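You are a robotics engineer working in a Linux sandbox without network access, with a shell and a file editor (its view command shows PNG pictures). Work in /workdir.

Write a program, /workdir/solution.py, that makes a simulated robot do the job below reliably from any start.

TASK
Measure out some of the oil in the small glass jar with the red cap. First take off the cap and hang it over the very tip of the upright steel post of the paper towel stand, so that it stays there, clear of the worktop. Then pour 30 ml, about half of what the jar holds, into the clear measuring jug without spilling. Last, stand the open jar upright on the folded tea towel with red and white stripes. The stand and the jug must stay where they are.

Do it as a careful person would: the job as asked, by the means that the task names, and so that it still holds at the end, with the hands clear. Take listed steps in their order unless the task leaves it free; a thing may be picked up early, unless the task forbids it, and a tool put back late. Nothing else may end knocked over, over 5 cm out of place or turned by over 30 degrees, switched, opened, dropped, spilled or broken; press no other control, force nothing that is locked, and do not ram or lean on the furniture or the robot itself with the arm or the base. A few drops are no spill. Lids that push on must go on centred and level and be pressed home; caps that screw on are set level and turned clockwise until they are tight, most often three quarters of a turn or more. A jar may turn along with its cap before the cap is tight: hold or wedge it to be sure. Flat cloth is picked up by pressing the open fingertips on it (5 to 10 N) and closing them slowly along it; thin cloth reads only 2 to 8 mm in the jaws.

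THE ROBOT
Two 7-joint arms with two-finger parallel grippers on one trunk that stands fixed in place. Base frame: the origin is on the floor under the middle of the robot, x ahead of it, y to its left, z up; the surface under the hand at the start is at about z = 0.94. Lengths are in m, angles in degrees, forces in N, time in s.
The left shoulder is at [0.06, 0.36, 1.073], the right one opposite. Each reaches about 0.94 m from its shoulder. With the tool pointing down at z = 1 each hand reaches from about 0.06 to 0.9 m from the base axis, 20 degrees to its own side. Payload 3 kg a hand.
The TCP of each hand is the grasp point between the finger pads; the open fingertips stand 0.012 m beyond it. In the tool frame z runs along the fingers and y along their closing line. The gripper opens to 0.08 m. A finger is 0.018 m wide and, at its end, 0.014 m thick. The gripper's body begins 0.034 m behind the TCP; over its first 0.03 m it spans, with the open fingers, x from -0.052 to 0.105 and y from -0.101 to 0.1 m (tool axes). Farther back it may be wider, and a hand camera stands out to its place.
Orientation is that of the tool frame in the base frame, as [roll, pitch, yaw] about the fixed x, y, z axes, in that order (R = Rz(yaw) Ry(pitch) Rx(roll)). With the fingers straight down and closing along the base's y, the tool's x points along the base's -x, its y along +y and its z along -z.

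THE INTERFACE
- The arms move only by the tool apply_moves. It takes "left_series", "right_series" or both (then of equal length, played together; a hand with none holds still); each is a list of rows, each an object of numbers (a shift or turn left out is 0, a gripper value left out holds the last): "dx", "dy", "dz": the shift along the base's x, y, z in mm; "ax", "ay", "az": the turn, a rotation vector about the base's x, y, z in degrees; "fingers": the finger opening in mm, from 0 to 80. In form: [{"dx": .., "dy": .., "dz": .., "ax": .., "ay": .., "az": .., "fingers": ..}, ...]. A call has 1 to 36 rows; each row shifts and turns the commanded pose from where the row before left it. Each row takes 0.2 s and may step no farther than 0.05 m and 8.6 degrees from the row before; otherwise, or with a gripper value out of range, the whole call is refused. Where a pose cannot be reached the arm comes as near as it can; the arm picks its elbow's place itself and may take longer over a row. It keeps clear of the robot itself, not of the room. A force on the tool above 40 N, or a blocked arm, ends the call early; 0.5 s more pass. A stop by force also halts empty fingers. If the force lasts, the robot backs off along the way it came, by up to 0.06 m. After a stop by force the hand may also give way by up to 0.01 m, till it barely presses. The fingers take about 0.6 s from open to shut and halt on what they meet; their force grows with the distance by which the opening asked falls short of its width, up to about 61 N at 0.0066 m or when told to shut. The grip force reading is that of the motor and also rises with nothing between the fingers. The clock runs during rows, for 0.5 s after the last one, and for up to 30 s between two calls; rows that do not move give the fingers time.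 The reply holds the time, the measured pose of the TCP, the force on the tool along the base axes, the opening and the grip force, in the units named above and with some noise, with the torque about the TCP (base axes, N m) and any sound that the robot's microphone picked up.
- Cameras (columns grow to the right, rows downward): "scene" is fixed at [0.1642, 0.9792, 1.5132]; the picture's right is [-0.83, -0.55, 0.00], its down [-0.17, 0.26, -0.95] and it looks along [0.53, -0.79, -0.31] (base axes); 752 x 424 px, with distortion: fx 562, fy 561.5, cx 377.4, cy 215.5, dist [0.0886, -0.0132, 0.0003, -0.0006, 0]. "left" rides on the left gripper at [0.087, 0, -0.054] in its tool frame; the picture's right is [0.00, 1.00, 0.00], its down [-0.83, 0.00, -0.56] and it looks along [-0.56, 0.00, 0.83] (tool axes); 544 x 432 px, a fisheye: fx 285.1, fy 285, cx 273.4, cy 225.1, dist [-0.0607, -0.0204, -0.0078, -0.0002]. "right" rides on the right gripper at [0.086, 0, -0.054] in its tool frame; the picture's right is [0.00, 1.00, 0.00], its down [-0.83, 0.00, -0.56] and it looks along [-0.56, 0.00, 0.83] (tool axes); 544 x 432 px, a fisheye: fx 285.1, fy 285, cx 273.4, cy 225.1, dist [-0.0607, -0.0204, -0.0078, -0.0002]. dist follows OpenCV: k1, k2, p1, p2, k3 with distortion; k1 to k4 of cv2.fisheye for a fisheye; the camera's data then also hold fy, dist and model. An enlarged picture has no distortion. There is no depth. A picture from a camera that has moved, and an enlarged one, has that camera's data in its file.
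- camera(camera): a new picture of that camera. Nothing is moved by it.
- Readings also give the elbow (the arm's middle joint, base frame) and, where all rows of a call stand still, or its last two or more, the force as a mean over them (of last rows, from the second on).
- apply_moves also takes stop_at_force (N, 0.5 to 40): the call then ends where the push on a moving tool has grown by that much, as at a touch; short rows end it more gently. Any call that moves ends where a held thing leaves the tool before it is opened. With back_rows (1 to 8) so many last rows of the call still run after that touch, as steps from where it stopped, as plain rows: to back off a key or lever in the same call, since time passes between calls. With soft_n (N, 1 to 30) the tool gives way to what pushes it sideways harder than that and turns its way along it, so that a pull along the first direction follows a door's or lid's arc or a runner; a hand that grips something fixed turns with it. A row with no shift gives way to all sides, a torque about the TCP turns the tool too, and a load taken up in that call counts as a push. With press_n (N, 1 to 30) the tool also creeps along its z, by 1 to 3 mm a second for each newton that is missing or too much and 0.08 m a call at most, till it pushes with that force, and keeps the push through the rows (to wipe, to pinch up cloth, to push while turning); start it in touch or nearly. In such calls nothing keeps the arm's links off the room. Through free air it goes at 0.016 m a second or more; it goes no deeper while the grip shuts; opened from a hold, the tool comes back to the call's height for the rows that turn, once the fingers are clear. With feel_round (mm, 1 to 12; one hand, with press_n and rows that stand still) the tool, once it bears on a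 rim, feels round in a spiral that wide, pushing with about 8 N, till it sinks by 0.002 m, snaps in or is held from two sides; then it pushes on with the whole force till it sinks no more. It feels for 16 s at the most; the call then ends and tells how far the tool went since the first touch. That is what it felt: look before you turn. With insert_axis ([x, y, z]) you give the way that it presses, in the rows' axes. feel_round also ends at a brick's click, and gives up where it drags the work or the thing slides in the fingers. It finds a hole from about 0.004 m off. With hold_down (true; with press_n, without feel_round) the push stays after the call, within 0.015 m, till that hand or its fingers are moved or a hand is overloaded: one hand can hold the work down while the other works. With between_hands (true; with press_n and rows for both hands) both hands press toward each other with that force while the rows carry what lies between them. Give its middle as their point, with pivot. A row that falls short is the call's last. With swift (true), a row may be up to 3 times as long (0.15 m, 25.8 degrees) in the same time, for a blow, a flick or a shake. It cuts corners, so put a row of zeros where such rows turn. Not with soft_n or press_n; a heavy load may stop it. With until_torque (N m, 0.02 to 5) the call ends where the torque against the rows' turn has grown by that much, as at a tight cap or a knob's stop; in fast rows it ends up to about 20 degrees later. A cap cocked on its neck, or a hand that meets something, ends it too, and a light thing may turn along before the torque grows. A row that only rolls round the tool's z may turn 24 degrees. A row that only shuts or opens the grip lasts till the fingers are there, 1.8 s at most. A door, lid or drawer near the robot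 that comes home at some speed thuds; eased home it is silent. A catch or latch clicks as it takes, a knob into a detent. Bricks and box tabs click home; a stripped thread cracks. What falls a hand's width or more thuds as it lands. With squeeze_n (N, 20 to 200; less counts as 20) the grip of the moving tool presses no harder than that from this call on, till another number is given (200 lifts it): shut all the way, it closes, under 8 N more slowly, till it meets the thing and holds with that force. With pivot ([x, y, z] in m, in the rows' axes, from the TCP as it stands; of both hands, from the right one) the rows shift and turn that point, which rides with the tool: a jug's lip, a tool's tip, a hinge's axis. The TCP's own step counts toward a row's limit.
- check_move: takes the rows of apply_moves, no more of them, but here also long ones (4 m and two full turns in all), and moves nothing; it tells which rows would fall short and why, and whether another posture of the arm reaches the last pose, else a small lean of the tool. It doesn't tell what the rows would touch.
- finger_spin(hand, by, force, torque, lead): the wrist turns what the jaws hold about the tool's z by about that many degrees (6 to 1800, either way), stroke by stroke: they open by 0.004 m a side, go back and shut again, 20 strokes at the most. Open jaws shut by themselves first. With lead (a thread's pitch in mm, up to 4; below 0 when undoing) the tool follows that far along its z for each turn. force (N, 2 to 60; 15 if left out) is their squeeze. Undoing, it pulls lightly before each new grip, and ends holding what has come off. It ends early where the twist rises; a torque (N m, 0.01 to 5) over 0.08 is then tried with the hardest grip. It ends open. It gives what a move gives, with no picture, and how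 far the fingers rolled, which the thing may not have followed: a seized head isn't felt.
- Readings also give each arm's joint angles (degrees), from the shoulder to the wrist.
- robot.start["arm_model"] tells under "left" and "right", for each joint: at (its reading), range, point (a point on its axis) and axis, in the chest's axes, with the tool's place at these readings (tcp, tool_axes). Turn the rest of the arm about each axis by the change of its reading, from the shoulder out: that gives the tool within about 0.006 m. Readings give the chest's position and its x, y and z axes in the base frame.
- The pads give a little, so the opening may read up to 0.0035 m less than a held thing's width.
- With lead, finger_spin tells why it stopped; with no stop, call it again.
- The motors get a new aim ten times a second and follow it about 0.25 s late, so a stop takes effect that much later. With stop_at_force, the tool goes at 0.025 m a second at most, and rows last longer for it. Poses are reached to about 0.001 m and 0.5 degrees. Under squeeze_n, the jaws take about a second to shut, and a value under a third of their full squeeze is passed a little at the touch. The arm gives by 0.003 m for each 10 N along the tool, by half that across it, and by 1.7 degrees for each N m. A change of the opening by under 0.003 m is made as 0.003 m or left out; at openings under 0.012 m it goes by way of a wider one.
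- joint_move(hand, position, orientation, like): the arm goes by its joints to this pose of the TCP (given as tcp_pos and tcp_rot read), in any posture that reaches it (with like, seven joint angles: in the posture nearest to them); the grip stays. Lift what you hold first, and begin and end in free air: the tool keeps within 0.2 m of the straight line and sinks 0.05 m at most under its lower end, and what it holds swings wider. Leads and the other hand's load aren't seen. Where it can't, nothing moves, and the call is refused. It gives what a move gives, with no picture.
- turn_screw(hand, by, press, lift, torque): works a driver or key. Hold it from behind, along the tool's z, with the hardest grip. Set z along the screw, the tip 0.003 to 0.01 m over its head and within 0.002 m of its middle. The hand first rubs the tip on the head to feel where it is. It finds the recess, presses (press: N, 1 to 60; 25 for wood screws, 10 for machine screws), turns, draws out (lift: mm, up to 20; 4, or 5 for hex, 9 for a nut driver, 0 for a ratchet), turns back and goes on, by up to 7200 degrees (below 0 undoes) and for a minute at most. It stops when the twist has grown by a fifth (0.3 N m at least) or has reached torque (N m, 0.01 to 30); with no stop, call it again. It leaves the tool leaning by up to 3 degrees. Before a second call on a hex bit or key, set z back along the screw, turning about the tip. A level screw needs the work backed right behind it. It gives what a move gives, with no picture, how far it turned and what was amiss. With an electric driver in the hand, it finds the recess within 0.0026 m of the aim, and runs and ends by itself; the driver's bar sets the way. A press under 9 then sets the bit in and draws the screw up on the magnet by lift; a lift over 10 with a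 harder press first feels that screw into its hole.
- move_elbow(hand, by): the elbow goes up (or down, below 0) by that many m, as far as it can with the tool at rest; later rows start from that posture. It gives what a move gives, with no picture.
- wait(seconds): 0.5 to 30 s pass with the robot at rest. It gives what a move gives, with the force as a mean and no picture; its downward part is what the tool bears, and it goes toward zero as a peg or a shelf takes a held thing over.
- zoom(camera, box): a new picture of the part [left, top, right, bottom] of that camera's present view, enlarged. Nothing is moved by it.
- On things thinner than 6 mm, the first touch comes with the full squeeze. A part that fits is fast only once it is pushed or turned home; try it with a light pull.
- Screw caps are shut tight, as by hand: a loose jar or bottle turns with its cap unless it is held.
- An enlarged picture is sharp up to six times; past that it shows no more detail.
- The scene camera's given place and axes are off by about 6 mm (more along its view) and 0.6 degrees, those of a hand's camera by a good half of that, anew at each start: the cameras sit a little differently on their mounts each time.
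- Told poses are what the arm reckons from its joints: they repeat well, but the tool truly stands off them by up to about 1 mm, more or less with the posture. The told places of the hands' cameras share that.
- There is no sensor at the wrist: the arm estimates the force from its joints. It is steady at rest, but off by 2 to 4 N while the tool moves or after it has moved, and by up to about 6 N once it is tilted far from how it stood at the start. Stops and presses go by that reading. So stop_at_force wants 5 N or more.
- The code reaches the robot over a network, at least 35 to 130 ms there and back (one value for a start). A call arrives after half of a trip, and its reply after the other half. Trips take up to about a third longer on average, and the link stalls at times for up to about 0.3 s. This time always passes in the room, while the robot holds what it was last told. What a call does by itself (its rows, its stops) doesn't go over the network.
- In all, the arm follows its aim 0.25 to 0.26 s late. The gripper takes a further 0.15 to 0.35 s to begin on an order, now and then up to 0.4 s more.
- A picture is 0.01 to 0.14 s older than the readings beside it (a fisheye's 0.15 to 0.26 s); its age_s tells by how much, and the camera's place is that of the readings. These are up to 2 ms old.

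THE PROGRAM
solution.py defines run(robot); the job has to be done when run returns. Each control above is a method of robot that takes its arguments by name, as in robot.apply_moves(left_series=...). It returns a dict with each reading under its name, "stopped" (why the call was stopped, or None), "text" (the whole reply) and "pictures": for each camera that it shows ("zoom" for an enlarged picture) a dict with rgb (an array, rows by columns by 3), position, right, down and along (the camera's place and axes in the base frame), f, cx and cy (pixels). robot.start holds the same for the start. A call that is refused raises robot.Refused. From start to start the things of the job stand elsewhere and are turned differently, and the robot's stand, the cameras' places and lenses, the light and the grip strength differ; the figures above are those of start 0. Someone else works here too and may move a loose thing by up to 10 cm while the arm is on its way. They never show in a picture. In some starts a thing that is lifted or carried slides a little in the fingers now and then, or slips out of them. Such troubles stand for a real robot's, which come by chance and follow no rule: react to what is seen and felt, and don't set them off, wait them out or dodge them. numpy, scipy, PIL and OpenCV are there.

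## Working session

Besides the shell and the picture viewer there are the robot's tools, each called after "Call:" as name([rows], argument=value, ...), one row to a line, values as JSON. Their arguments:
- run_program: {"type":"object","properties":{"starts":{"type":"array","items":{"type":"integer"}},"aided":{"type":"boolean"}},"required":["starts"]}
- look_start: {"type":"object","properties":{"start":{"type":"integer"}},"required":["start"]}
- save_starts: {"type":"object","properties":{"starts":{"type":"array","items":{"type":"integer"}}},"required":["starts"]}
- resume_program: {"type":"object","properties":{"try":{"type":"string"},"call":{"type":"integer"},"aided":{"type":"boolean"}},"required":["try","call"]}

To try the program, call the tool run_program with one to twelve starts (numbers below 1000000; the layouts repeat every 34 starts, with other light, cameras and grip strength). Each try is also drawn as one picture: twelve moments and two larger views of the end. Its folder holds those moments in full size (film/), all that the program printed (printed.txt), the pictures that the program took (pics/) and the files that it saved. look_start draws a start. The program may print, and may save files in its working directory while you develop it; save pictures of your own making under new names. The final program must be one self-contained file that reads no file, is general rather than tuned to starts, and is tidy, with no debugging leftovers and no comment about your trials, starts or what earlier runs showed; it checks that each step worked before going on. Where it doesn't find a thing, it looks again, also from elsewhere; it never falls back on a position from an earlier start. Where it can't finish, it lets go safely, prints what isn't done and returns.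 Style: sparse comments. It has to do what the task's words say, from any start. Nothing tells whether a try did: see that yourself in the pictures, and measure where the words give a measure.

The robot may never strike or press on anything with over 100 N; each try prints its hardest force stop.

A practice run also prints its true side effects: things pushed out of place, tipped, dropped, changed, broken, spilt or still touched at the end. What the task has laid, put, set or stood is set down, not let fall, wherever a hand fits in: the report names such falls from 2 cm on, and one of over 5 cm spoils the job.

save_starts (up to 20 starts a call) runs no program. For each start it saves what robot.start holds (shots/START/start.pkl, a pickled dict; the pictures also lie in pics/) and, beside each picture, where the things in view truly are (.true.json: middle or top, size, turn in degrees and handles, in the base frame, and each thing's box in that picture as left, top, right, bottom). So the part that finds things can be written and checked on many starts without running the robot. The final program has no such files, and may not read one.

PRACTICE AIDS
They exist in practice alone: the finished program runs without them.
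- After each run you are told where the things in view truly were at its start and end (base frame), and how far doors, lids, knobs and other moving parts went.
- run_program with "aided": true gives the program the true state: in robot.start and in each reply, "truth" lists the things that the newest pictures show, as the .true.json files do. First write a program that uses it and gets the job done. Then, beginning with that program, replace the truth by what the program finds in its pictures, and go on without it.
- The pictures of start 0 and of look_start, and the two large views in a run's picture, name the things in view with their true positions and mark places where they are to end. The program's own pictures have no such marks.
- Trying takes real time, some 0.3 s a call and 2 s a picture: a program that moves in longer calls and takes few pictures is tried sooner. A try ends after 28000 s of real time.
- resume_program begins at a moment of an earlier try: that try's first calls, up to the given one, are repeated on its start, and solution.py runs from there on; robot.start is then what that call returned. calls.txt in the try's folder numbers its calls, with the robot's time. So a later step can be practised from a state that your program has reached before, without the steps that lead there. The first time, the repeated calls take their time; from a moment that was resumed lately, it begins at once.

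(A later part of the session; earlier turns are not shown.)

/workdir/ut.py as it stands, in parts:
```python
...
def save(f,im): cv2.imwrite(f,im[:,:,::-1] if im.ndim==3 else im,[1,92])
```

View /workdir/chk_201.png

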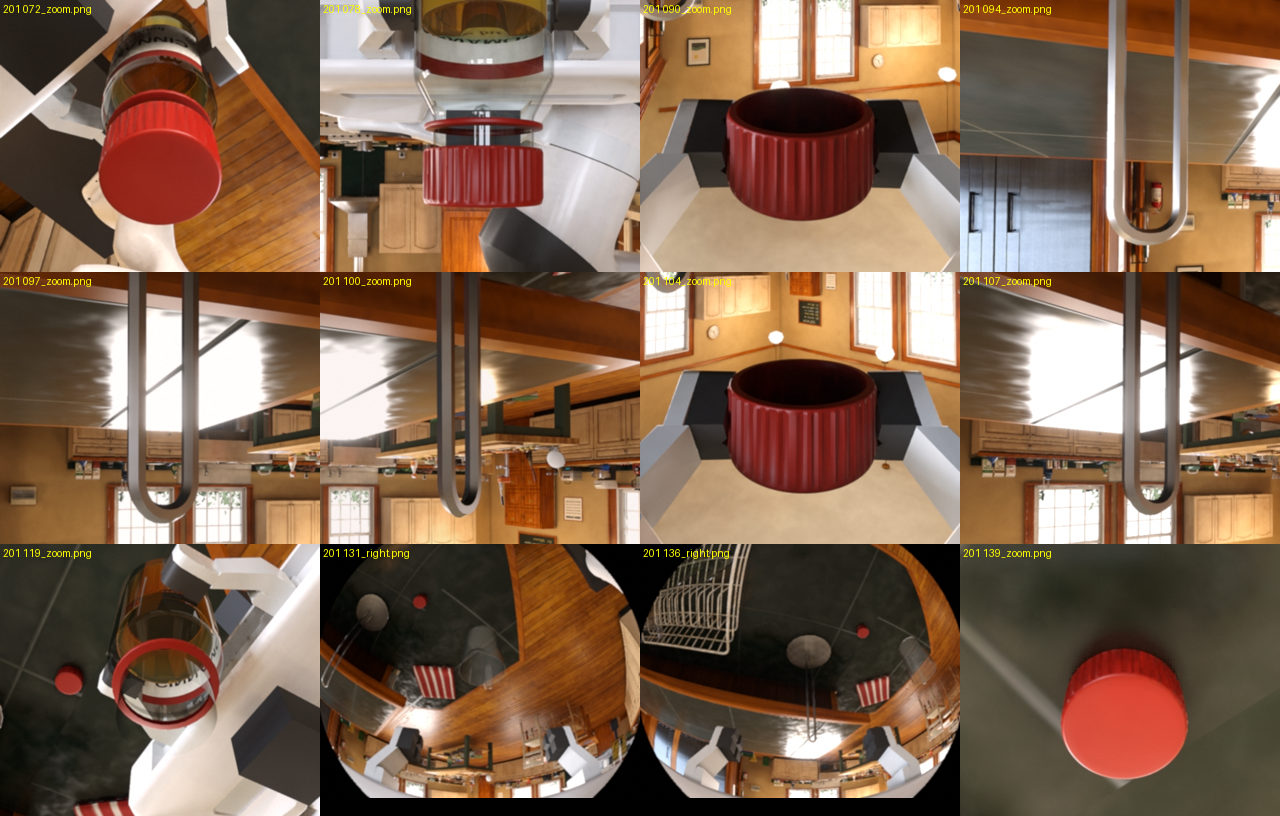

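View /workdir/chk_208.png

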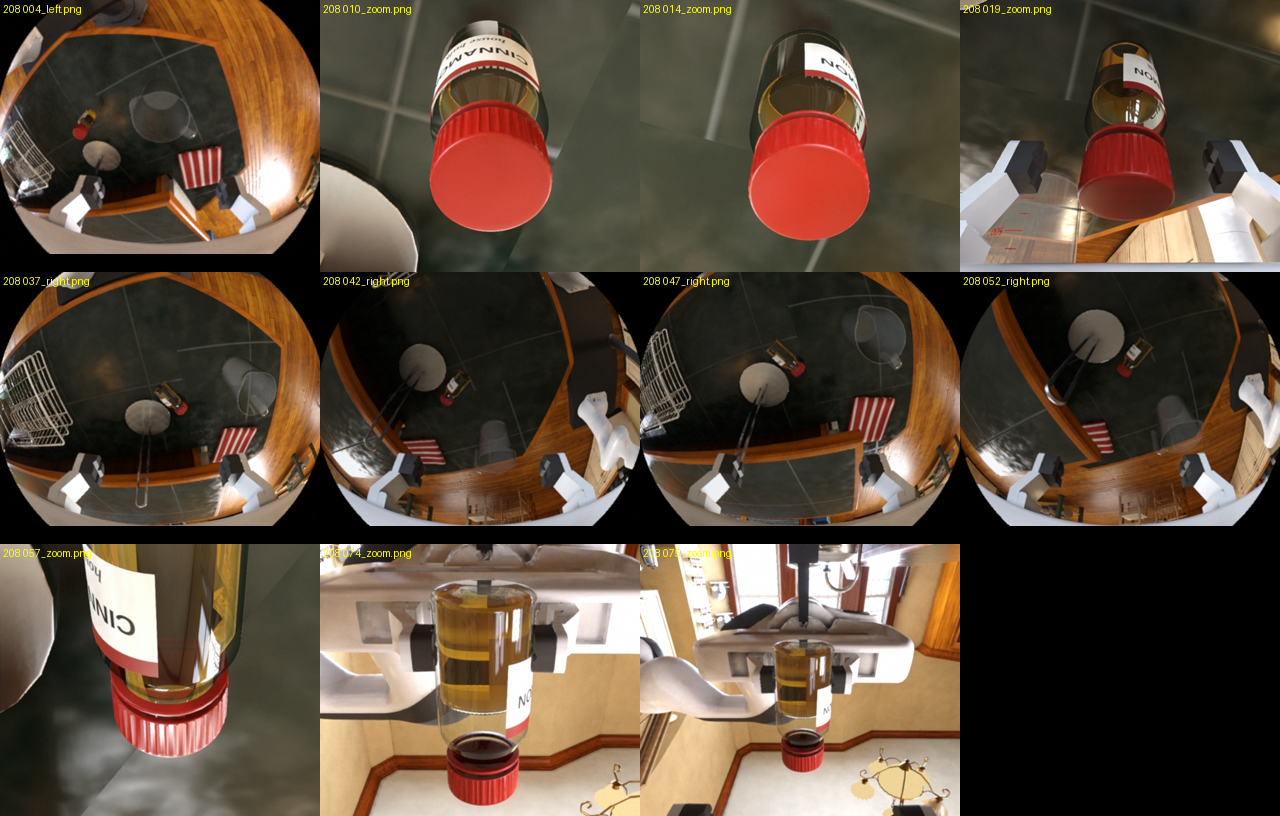

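```bash
cd /workdir; cat > sheet_final2.py <<'E'
from PIL import Image, ImageDraw
import glob
def strip(starts,out):
    S=Image.new('RGB',(1280,600*len(starts)))
    for i,s in enumerate(starts):
        im=Image.open(f'runs/039_start{s}/film.png').convert('RGB').crop((0,0,1280,600))
        ImageDraw.Draw(im).text((60,2),f'start {s}',fill=(255,255,0)); S.paste(im,(0,600*i))
    S.save(out)
strip([204,207,210],'chk_a.png')
S=Image.new('RGB',(1920,4*362))
for i,s in enumerate(range(200,212)):
    im=Image.open(f'runs/039_start{s}/film.png').convert('RGB').crop((0,619,640,981))
    ImageDraw.Draw(im).text((3,2),f'start {s}',fill=(255,255,0)); S.paste(im,(640*(i%3),362*(i//3)))
S.save('chk_end.png')
E
python3 sheet_final2.py; for s in 200 202 203 204 205 206 207 209 210 211; do echo "$s: cameras $(grep -c ' camera' runs/039_start$s/calls.txt) ; $(grep ' camera' runs/039_start$s/calls.txt | cut -d' ' -f1 | tr '\n' ' '); long waits: $(awk '{d=$2-p; if($4=="wait" && d>2.3) printf "%s(%.1f) ",$1,d; p=$2}' runs/039_start$s/calls.txt)"; done; grep -n "ML_PER_METRE\|^JAR_\|^INNER\|^WALL" solution.py; ls *.md *.txt 2>/dev/null
```

```text
200: cameras 4 ; 3 116 131 169 ; long waits: 119(5.7) 134(5.6) 
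202: cameras 4 ; 3 116 131 168 ; long waits: 119(5.6) 134(5.6) 
203: cameras 4 ; 3 117 132 170 ; long waits: 120(5.6) 135(5.6) 
204: cameras 5 ; 3 115 130 145 182 ; long waits: 118(5.5) 133(5.6) 148(5.6) 
205: cameras 4 ; 3 108 123 161 ; long waits: 111(5.6) 126(5.6) 
206: cameras 4 ; 3 119 134 171 ; long waits: 122(5.6) 137(5.6) 
207: cameras 5 ; 3 125 140 155 191 ; long waits: 128(5.6) 143(5.6) 158(5.7) 
209: cameras 4 ; 3 115 130 167 ; long waits: 118(5.5) 133(5.6) 
210: cameras 4 ; 3 132 149 188 ; long waits: 135(5.5) 152(5.6) 
211: cameras 4 ; 3 118 133 171 ; long waits: 121(5.6) 136(5.5) 
517:JAR_RADIUS, JAR_HEIGHT, NECK_RADIUS, OIL_RADIUS = 0.023, 0.103, 0.0163, 0.0207
1186:ML_PER_METRE = 1e6 * np.pi * OIL_RADIUS ** 2
1536:        goal, bias, spare = self.full - WANTED / ML_PER_METRE, 0.0, 0.005
1538:            if (level - goal) * ML_PER_METRE < 1.5:
1547:        poured = (self.full - level) * ML_PER_METRE
```

View /workdir/chk_a.png

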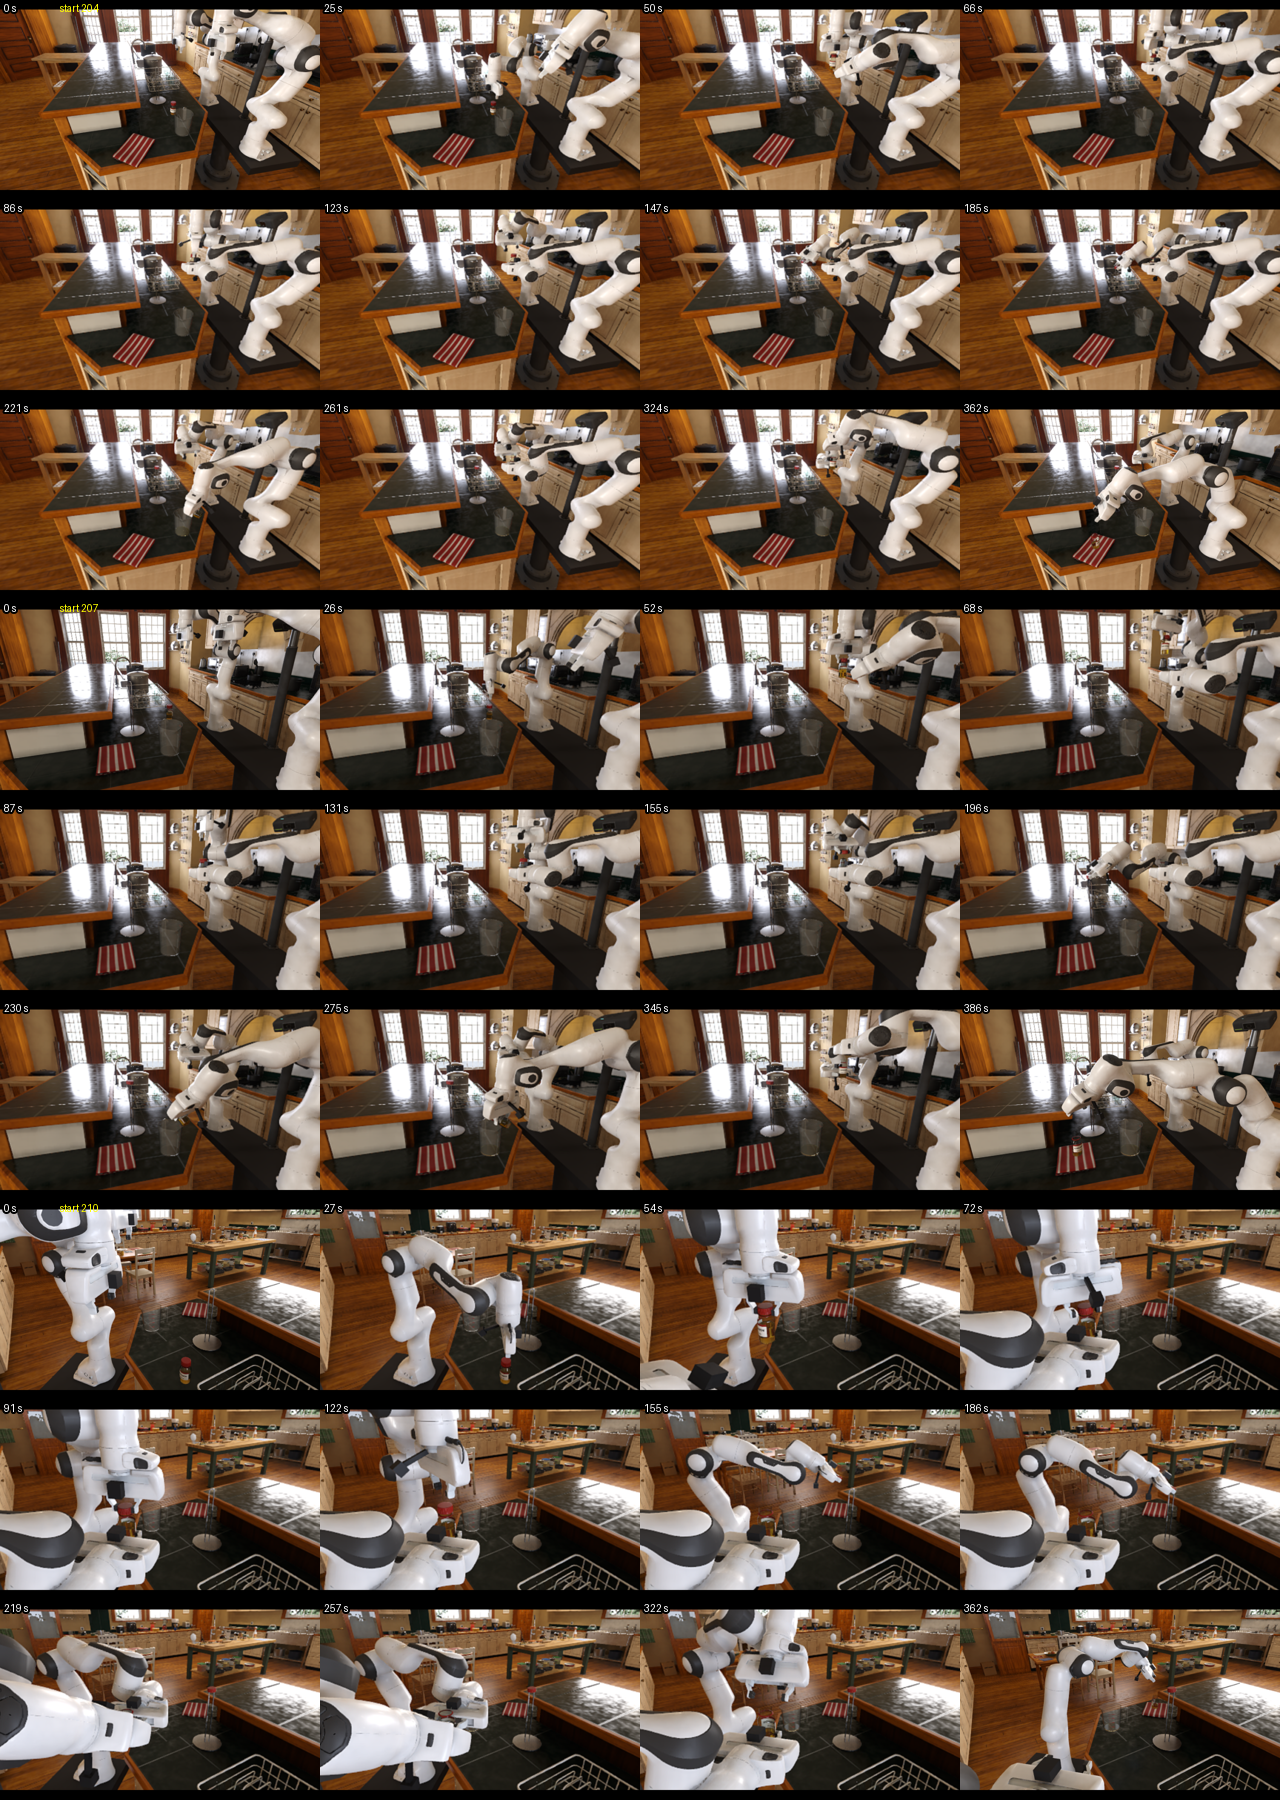

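View /workdir/chk_end.png

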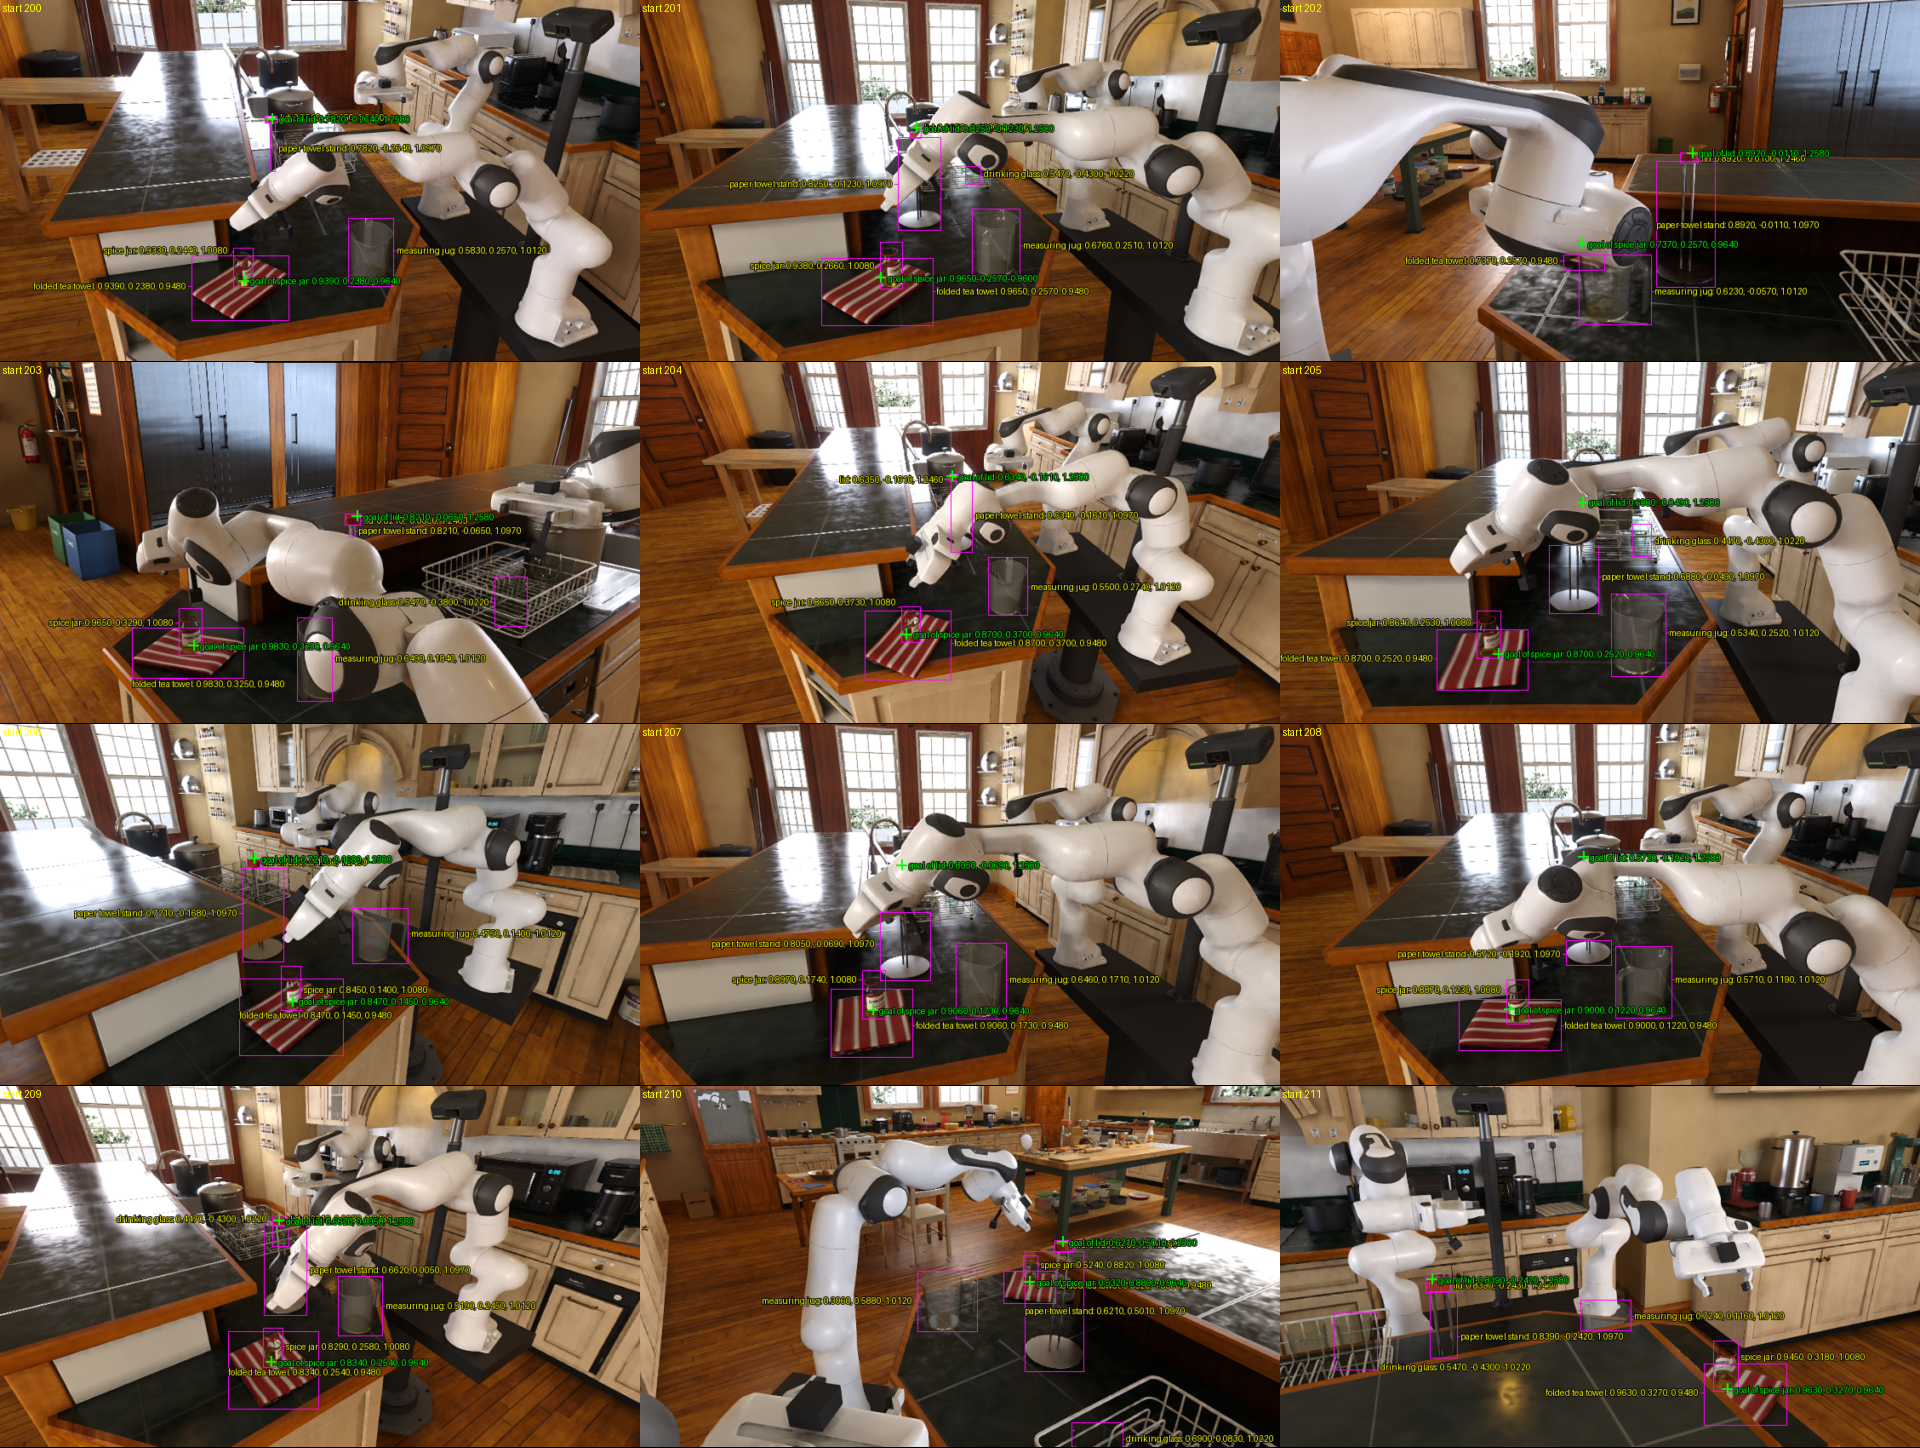

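```bash
cd /workdir; cat > sheet_final3.py <<'E'
import glob,os
from PIL import Image, ImageDraw
w,h=320,260
starts=[202,205,207,208]
S=Image.new('RGB',(5*w,len(starts)*h))
for r,s in enumerate(starts):
    f=sorted(glob.glob(f'runs/039_start{s}/pics/*.png'))
    left=[i for i,x in enumerate(f) if x.endswith('_left.png') and int(os.path.basename(x)[:3])>100]
    pick=[f[left[0]-2],f[left[0]-1],f[-2],f[-1]]
    film=sorted(glob.glob(f'runs/039_start{s}/film/*'))
    print(s,[os.path.basename(x) for x in film])
    pick.append(film[10])
    for c,x in enumerate(pick):
        im=Image.open(x).convert('RGB'); im.thumbnail((w,h)); ImageDraw.Draw(im).text((3,3),f'{s} '+os.path.basename(x),fill=(255,255,0)); S.paste(im,(c*w,r*h))
S.save('chk_hidden.png')
E
python3 sheet_final3.py; grep -n "def run" -B2 -A6 solution.py | tail -70; grep -n "open(\|truth\|pickle" solution.py
```

```text
202 ['00_0s.png', '01_27s.png', '02_49s.png', '03_67s.png', '04_86s.png', '05_117s.png', '06_147s.png', '07_173s.png', '08_205s.png', '09_249s.png', '10_292s.png', '11_331s.png']
205 ['00_0s.png', '01_27s.png', '02_47s.png', '03_65s.png', '04_85s.png', '05_118s.png', '06_135s.png', '07_161s.png', '08_190s.png', '09_230s.png', '10_271s.png', '11_311s.png']
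207 ['00_0s.png', '01_26s.png', '02_52s.png', '03_68s.png', '04_87s.png', '05_131s.png', '06_155s.png', '07_196s.png', '08_230s.png', '09_275s.png', '10_345s.png', '11_386s.png']
208 ['00_0s.png', '01_32s.png', '02_51s.png', '03_74s.png', '04_95s.png', '05_121s.png', '06_143s.png', '07_177s.png', '08_239s.png', '09_300s.png', '10_357s.png', '11_434s.png']
1690-        return False
1691-
1692:    def run(self):
1693-        if self.attempt("finding the things", self.prepare) and self.attempt("undoing the cap", self.open_jar):
1694-            self.attempt("hanging the cap on the post", self.hang)
1695-            self.attempt("putting the cap down", self.lay_cap_down)
1696-        else:
1697-            print("Not done: hanging the cap on the post.")
1698-        if self.opened:
--
1704-
1705-
1706:def run(robot):
1707-    Job(robot).run()
```

View /workdir/chk_hidden.png

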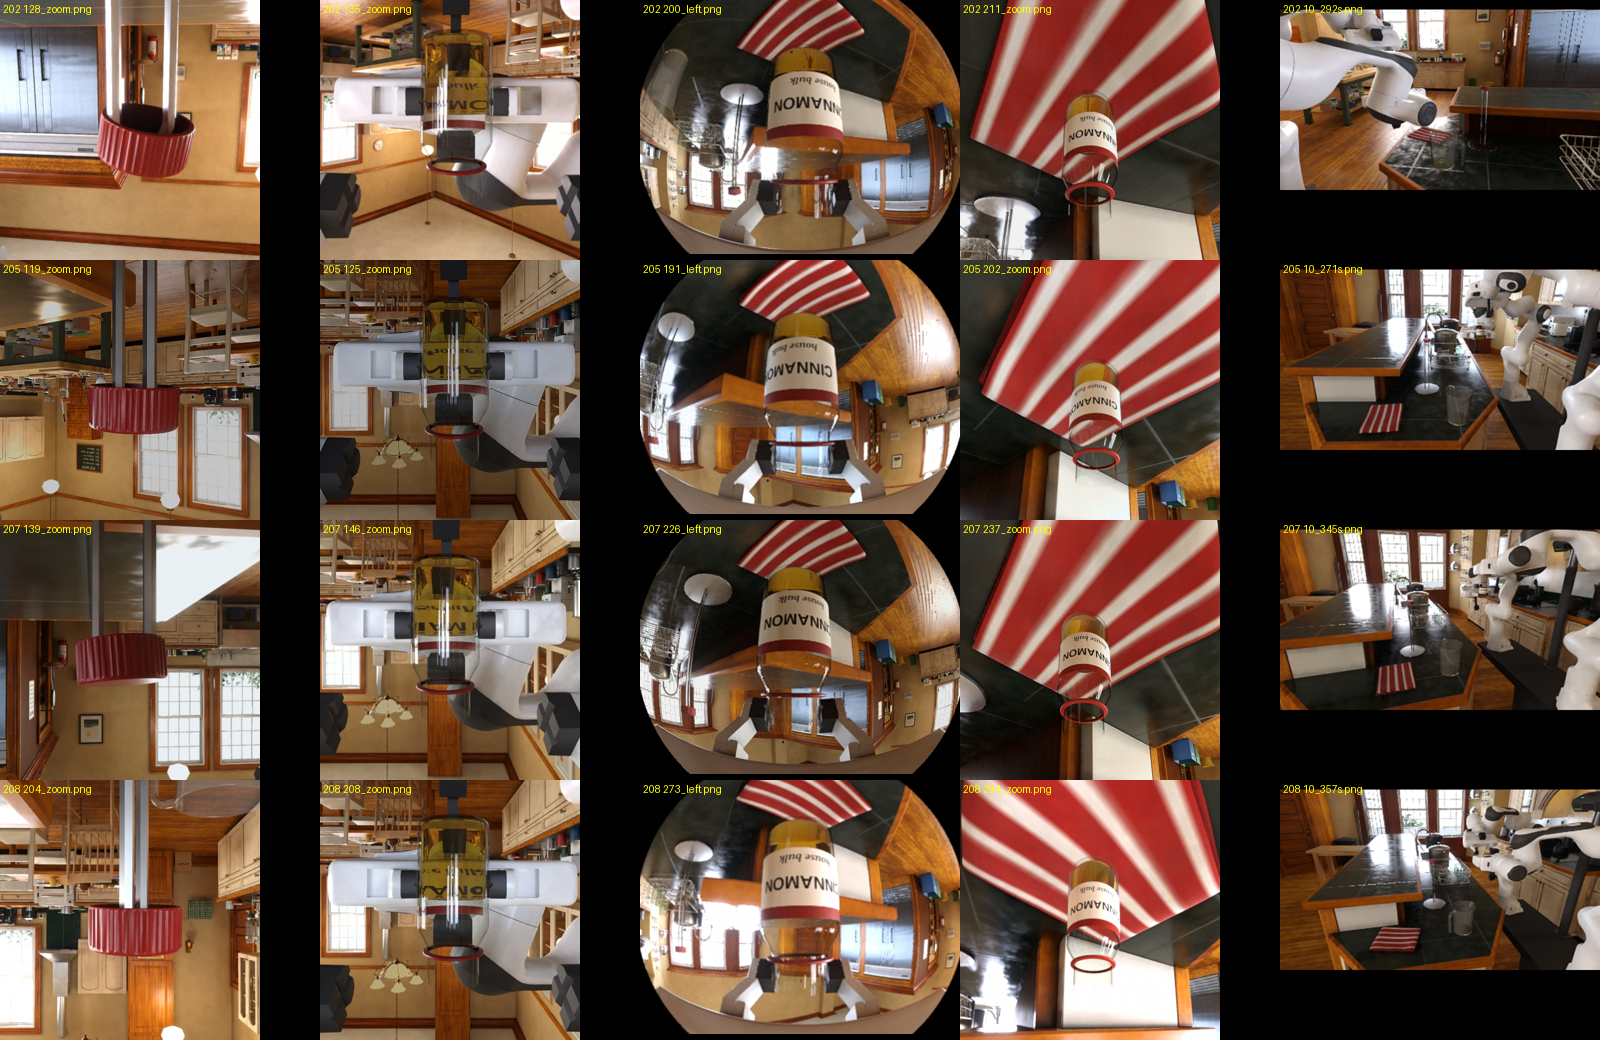

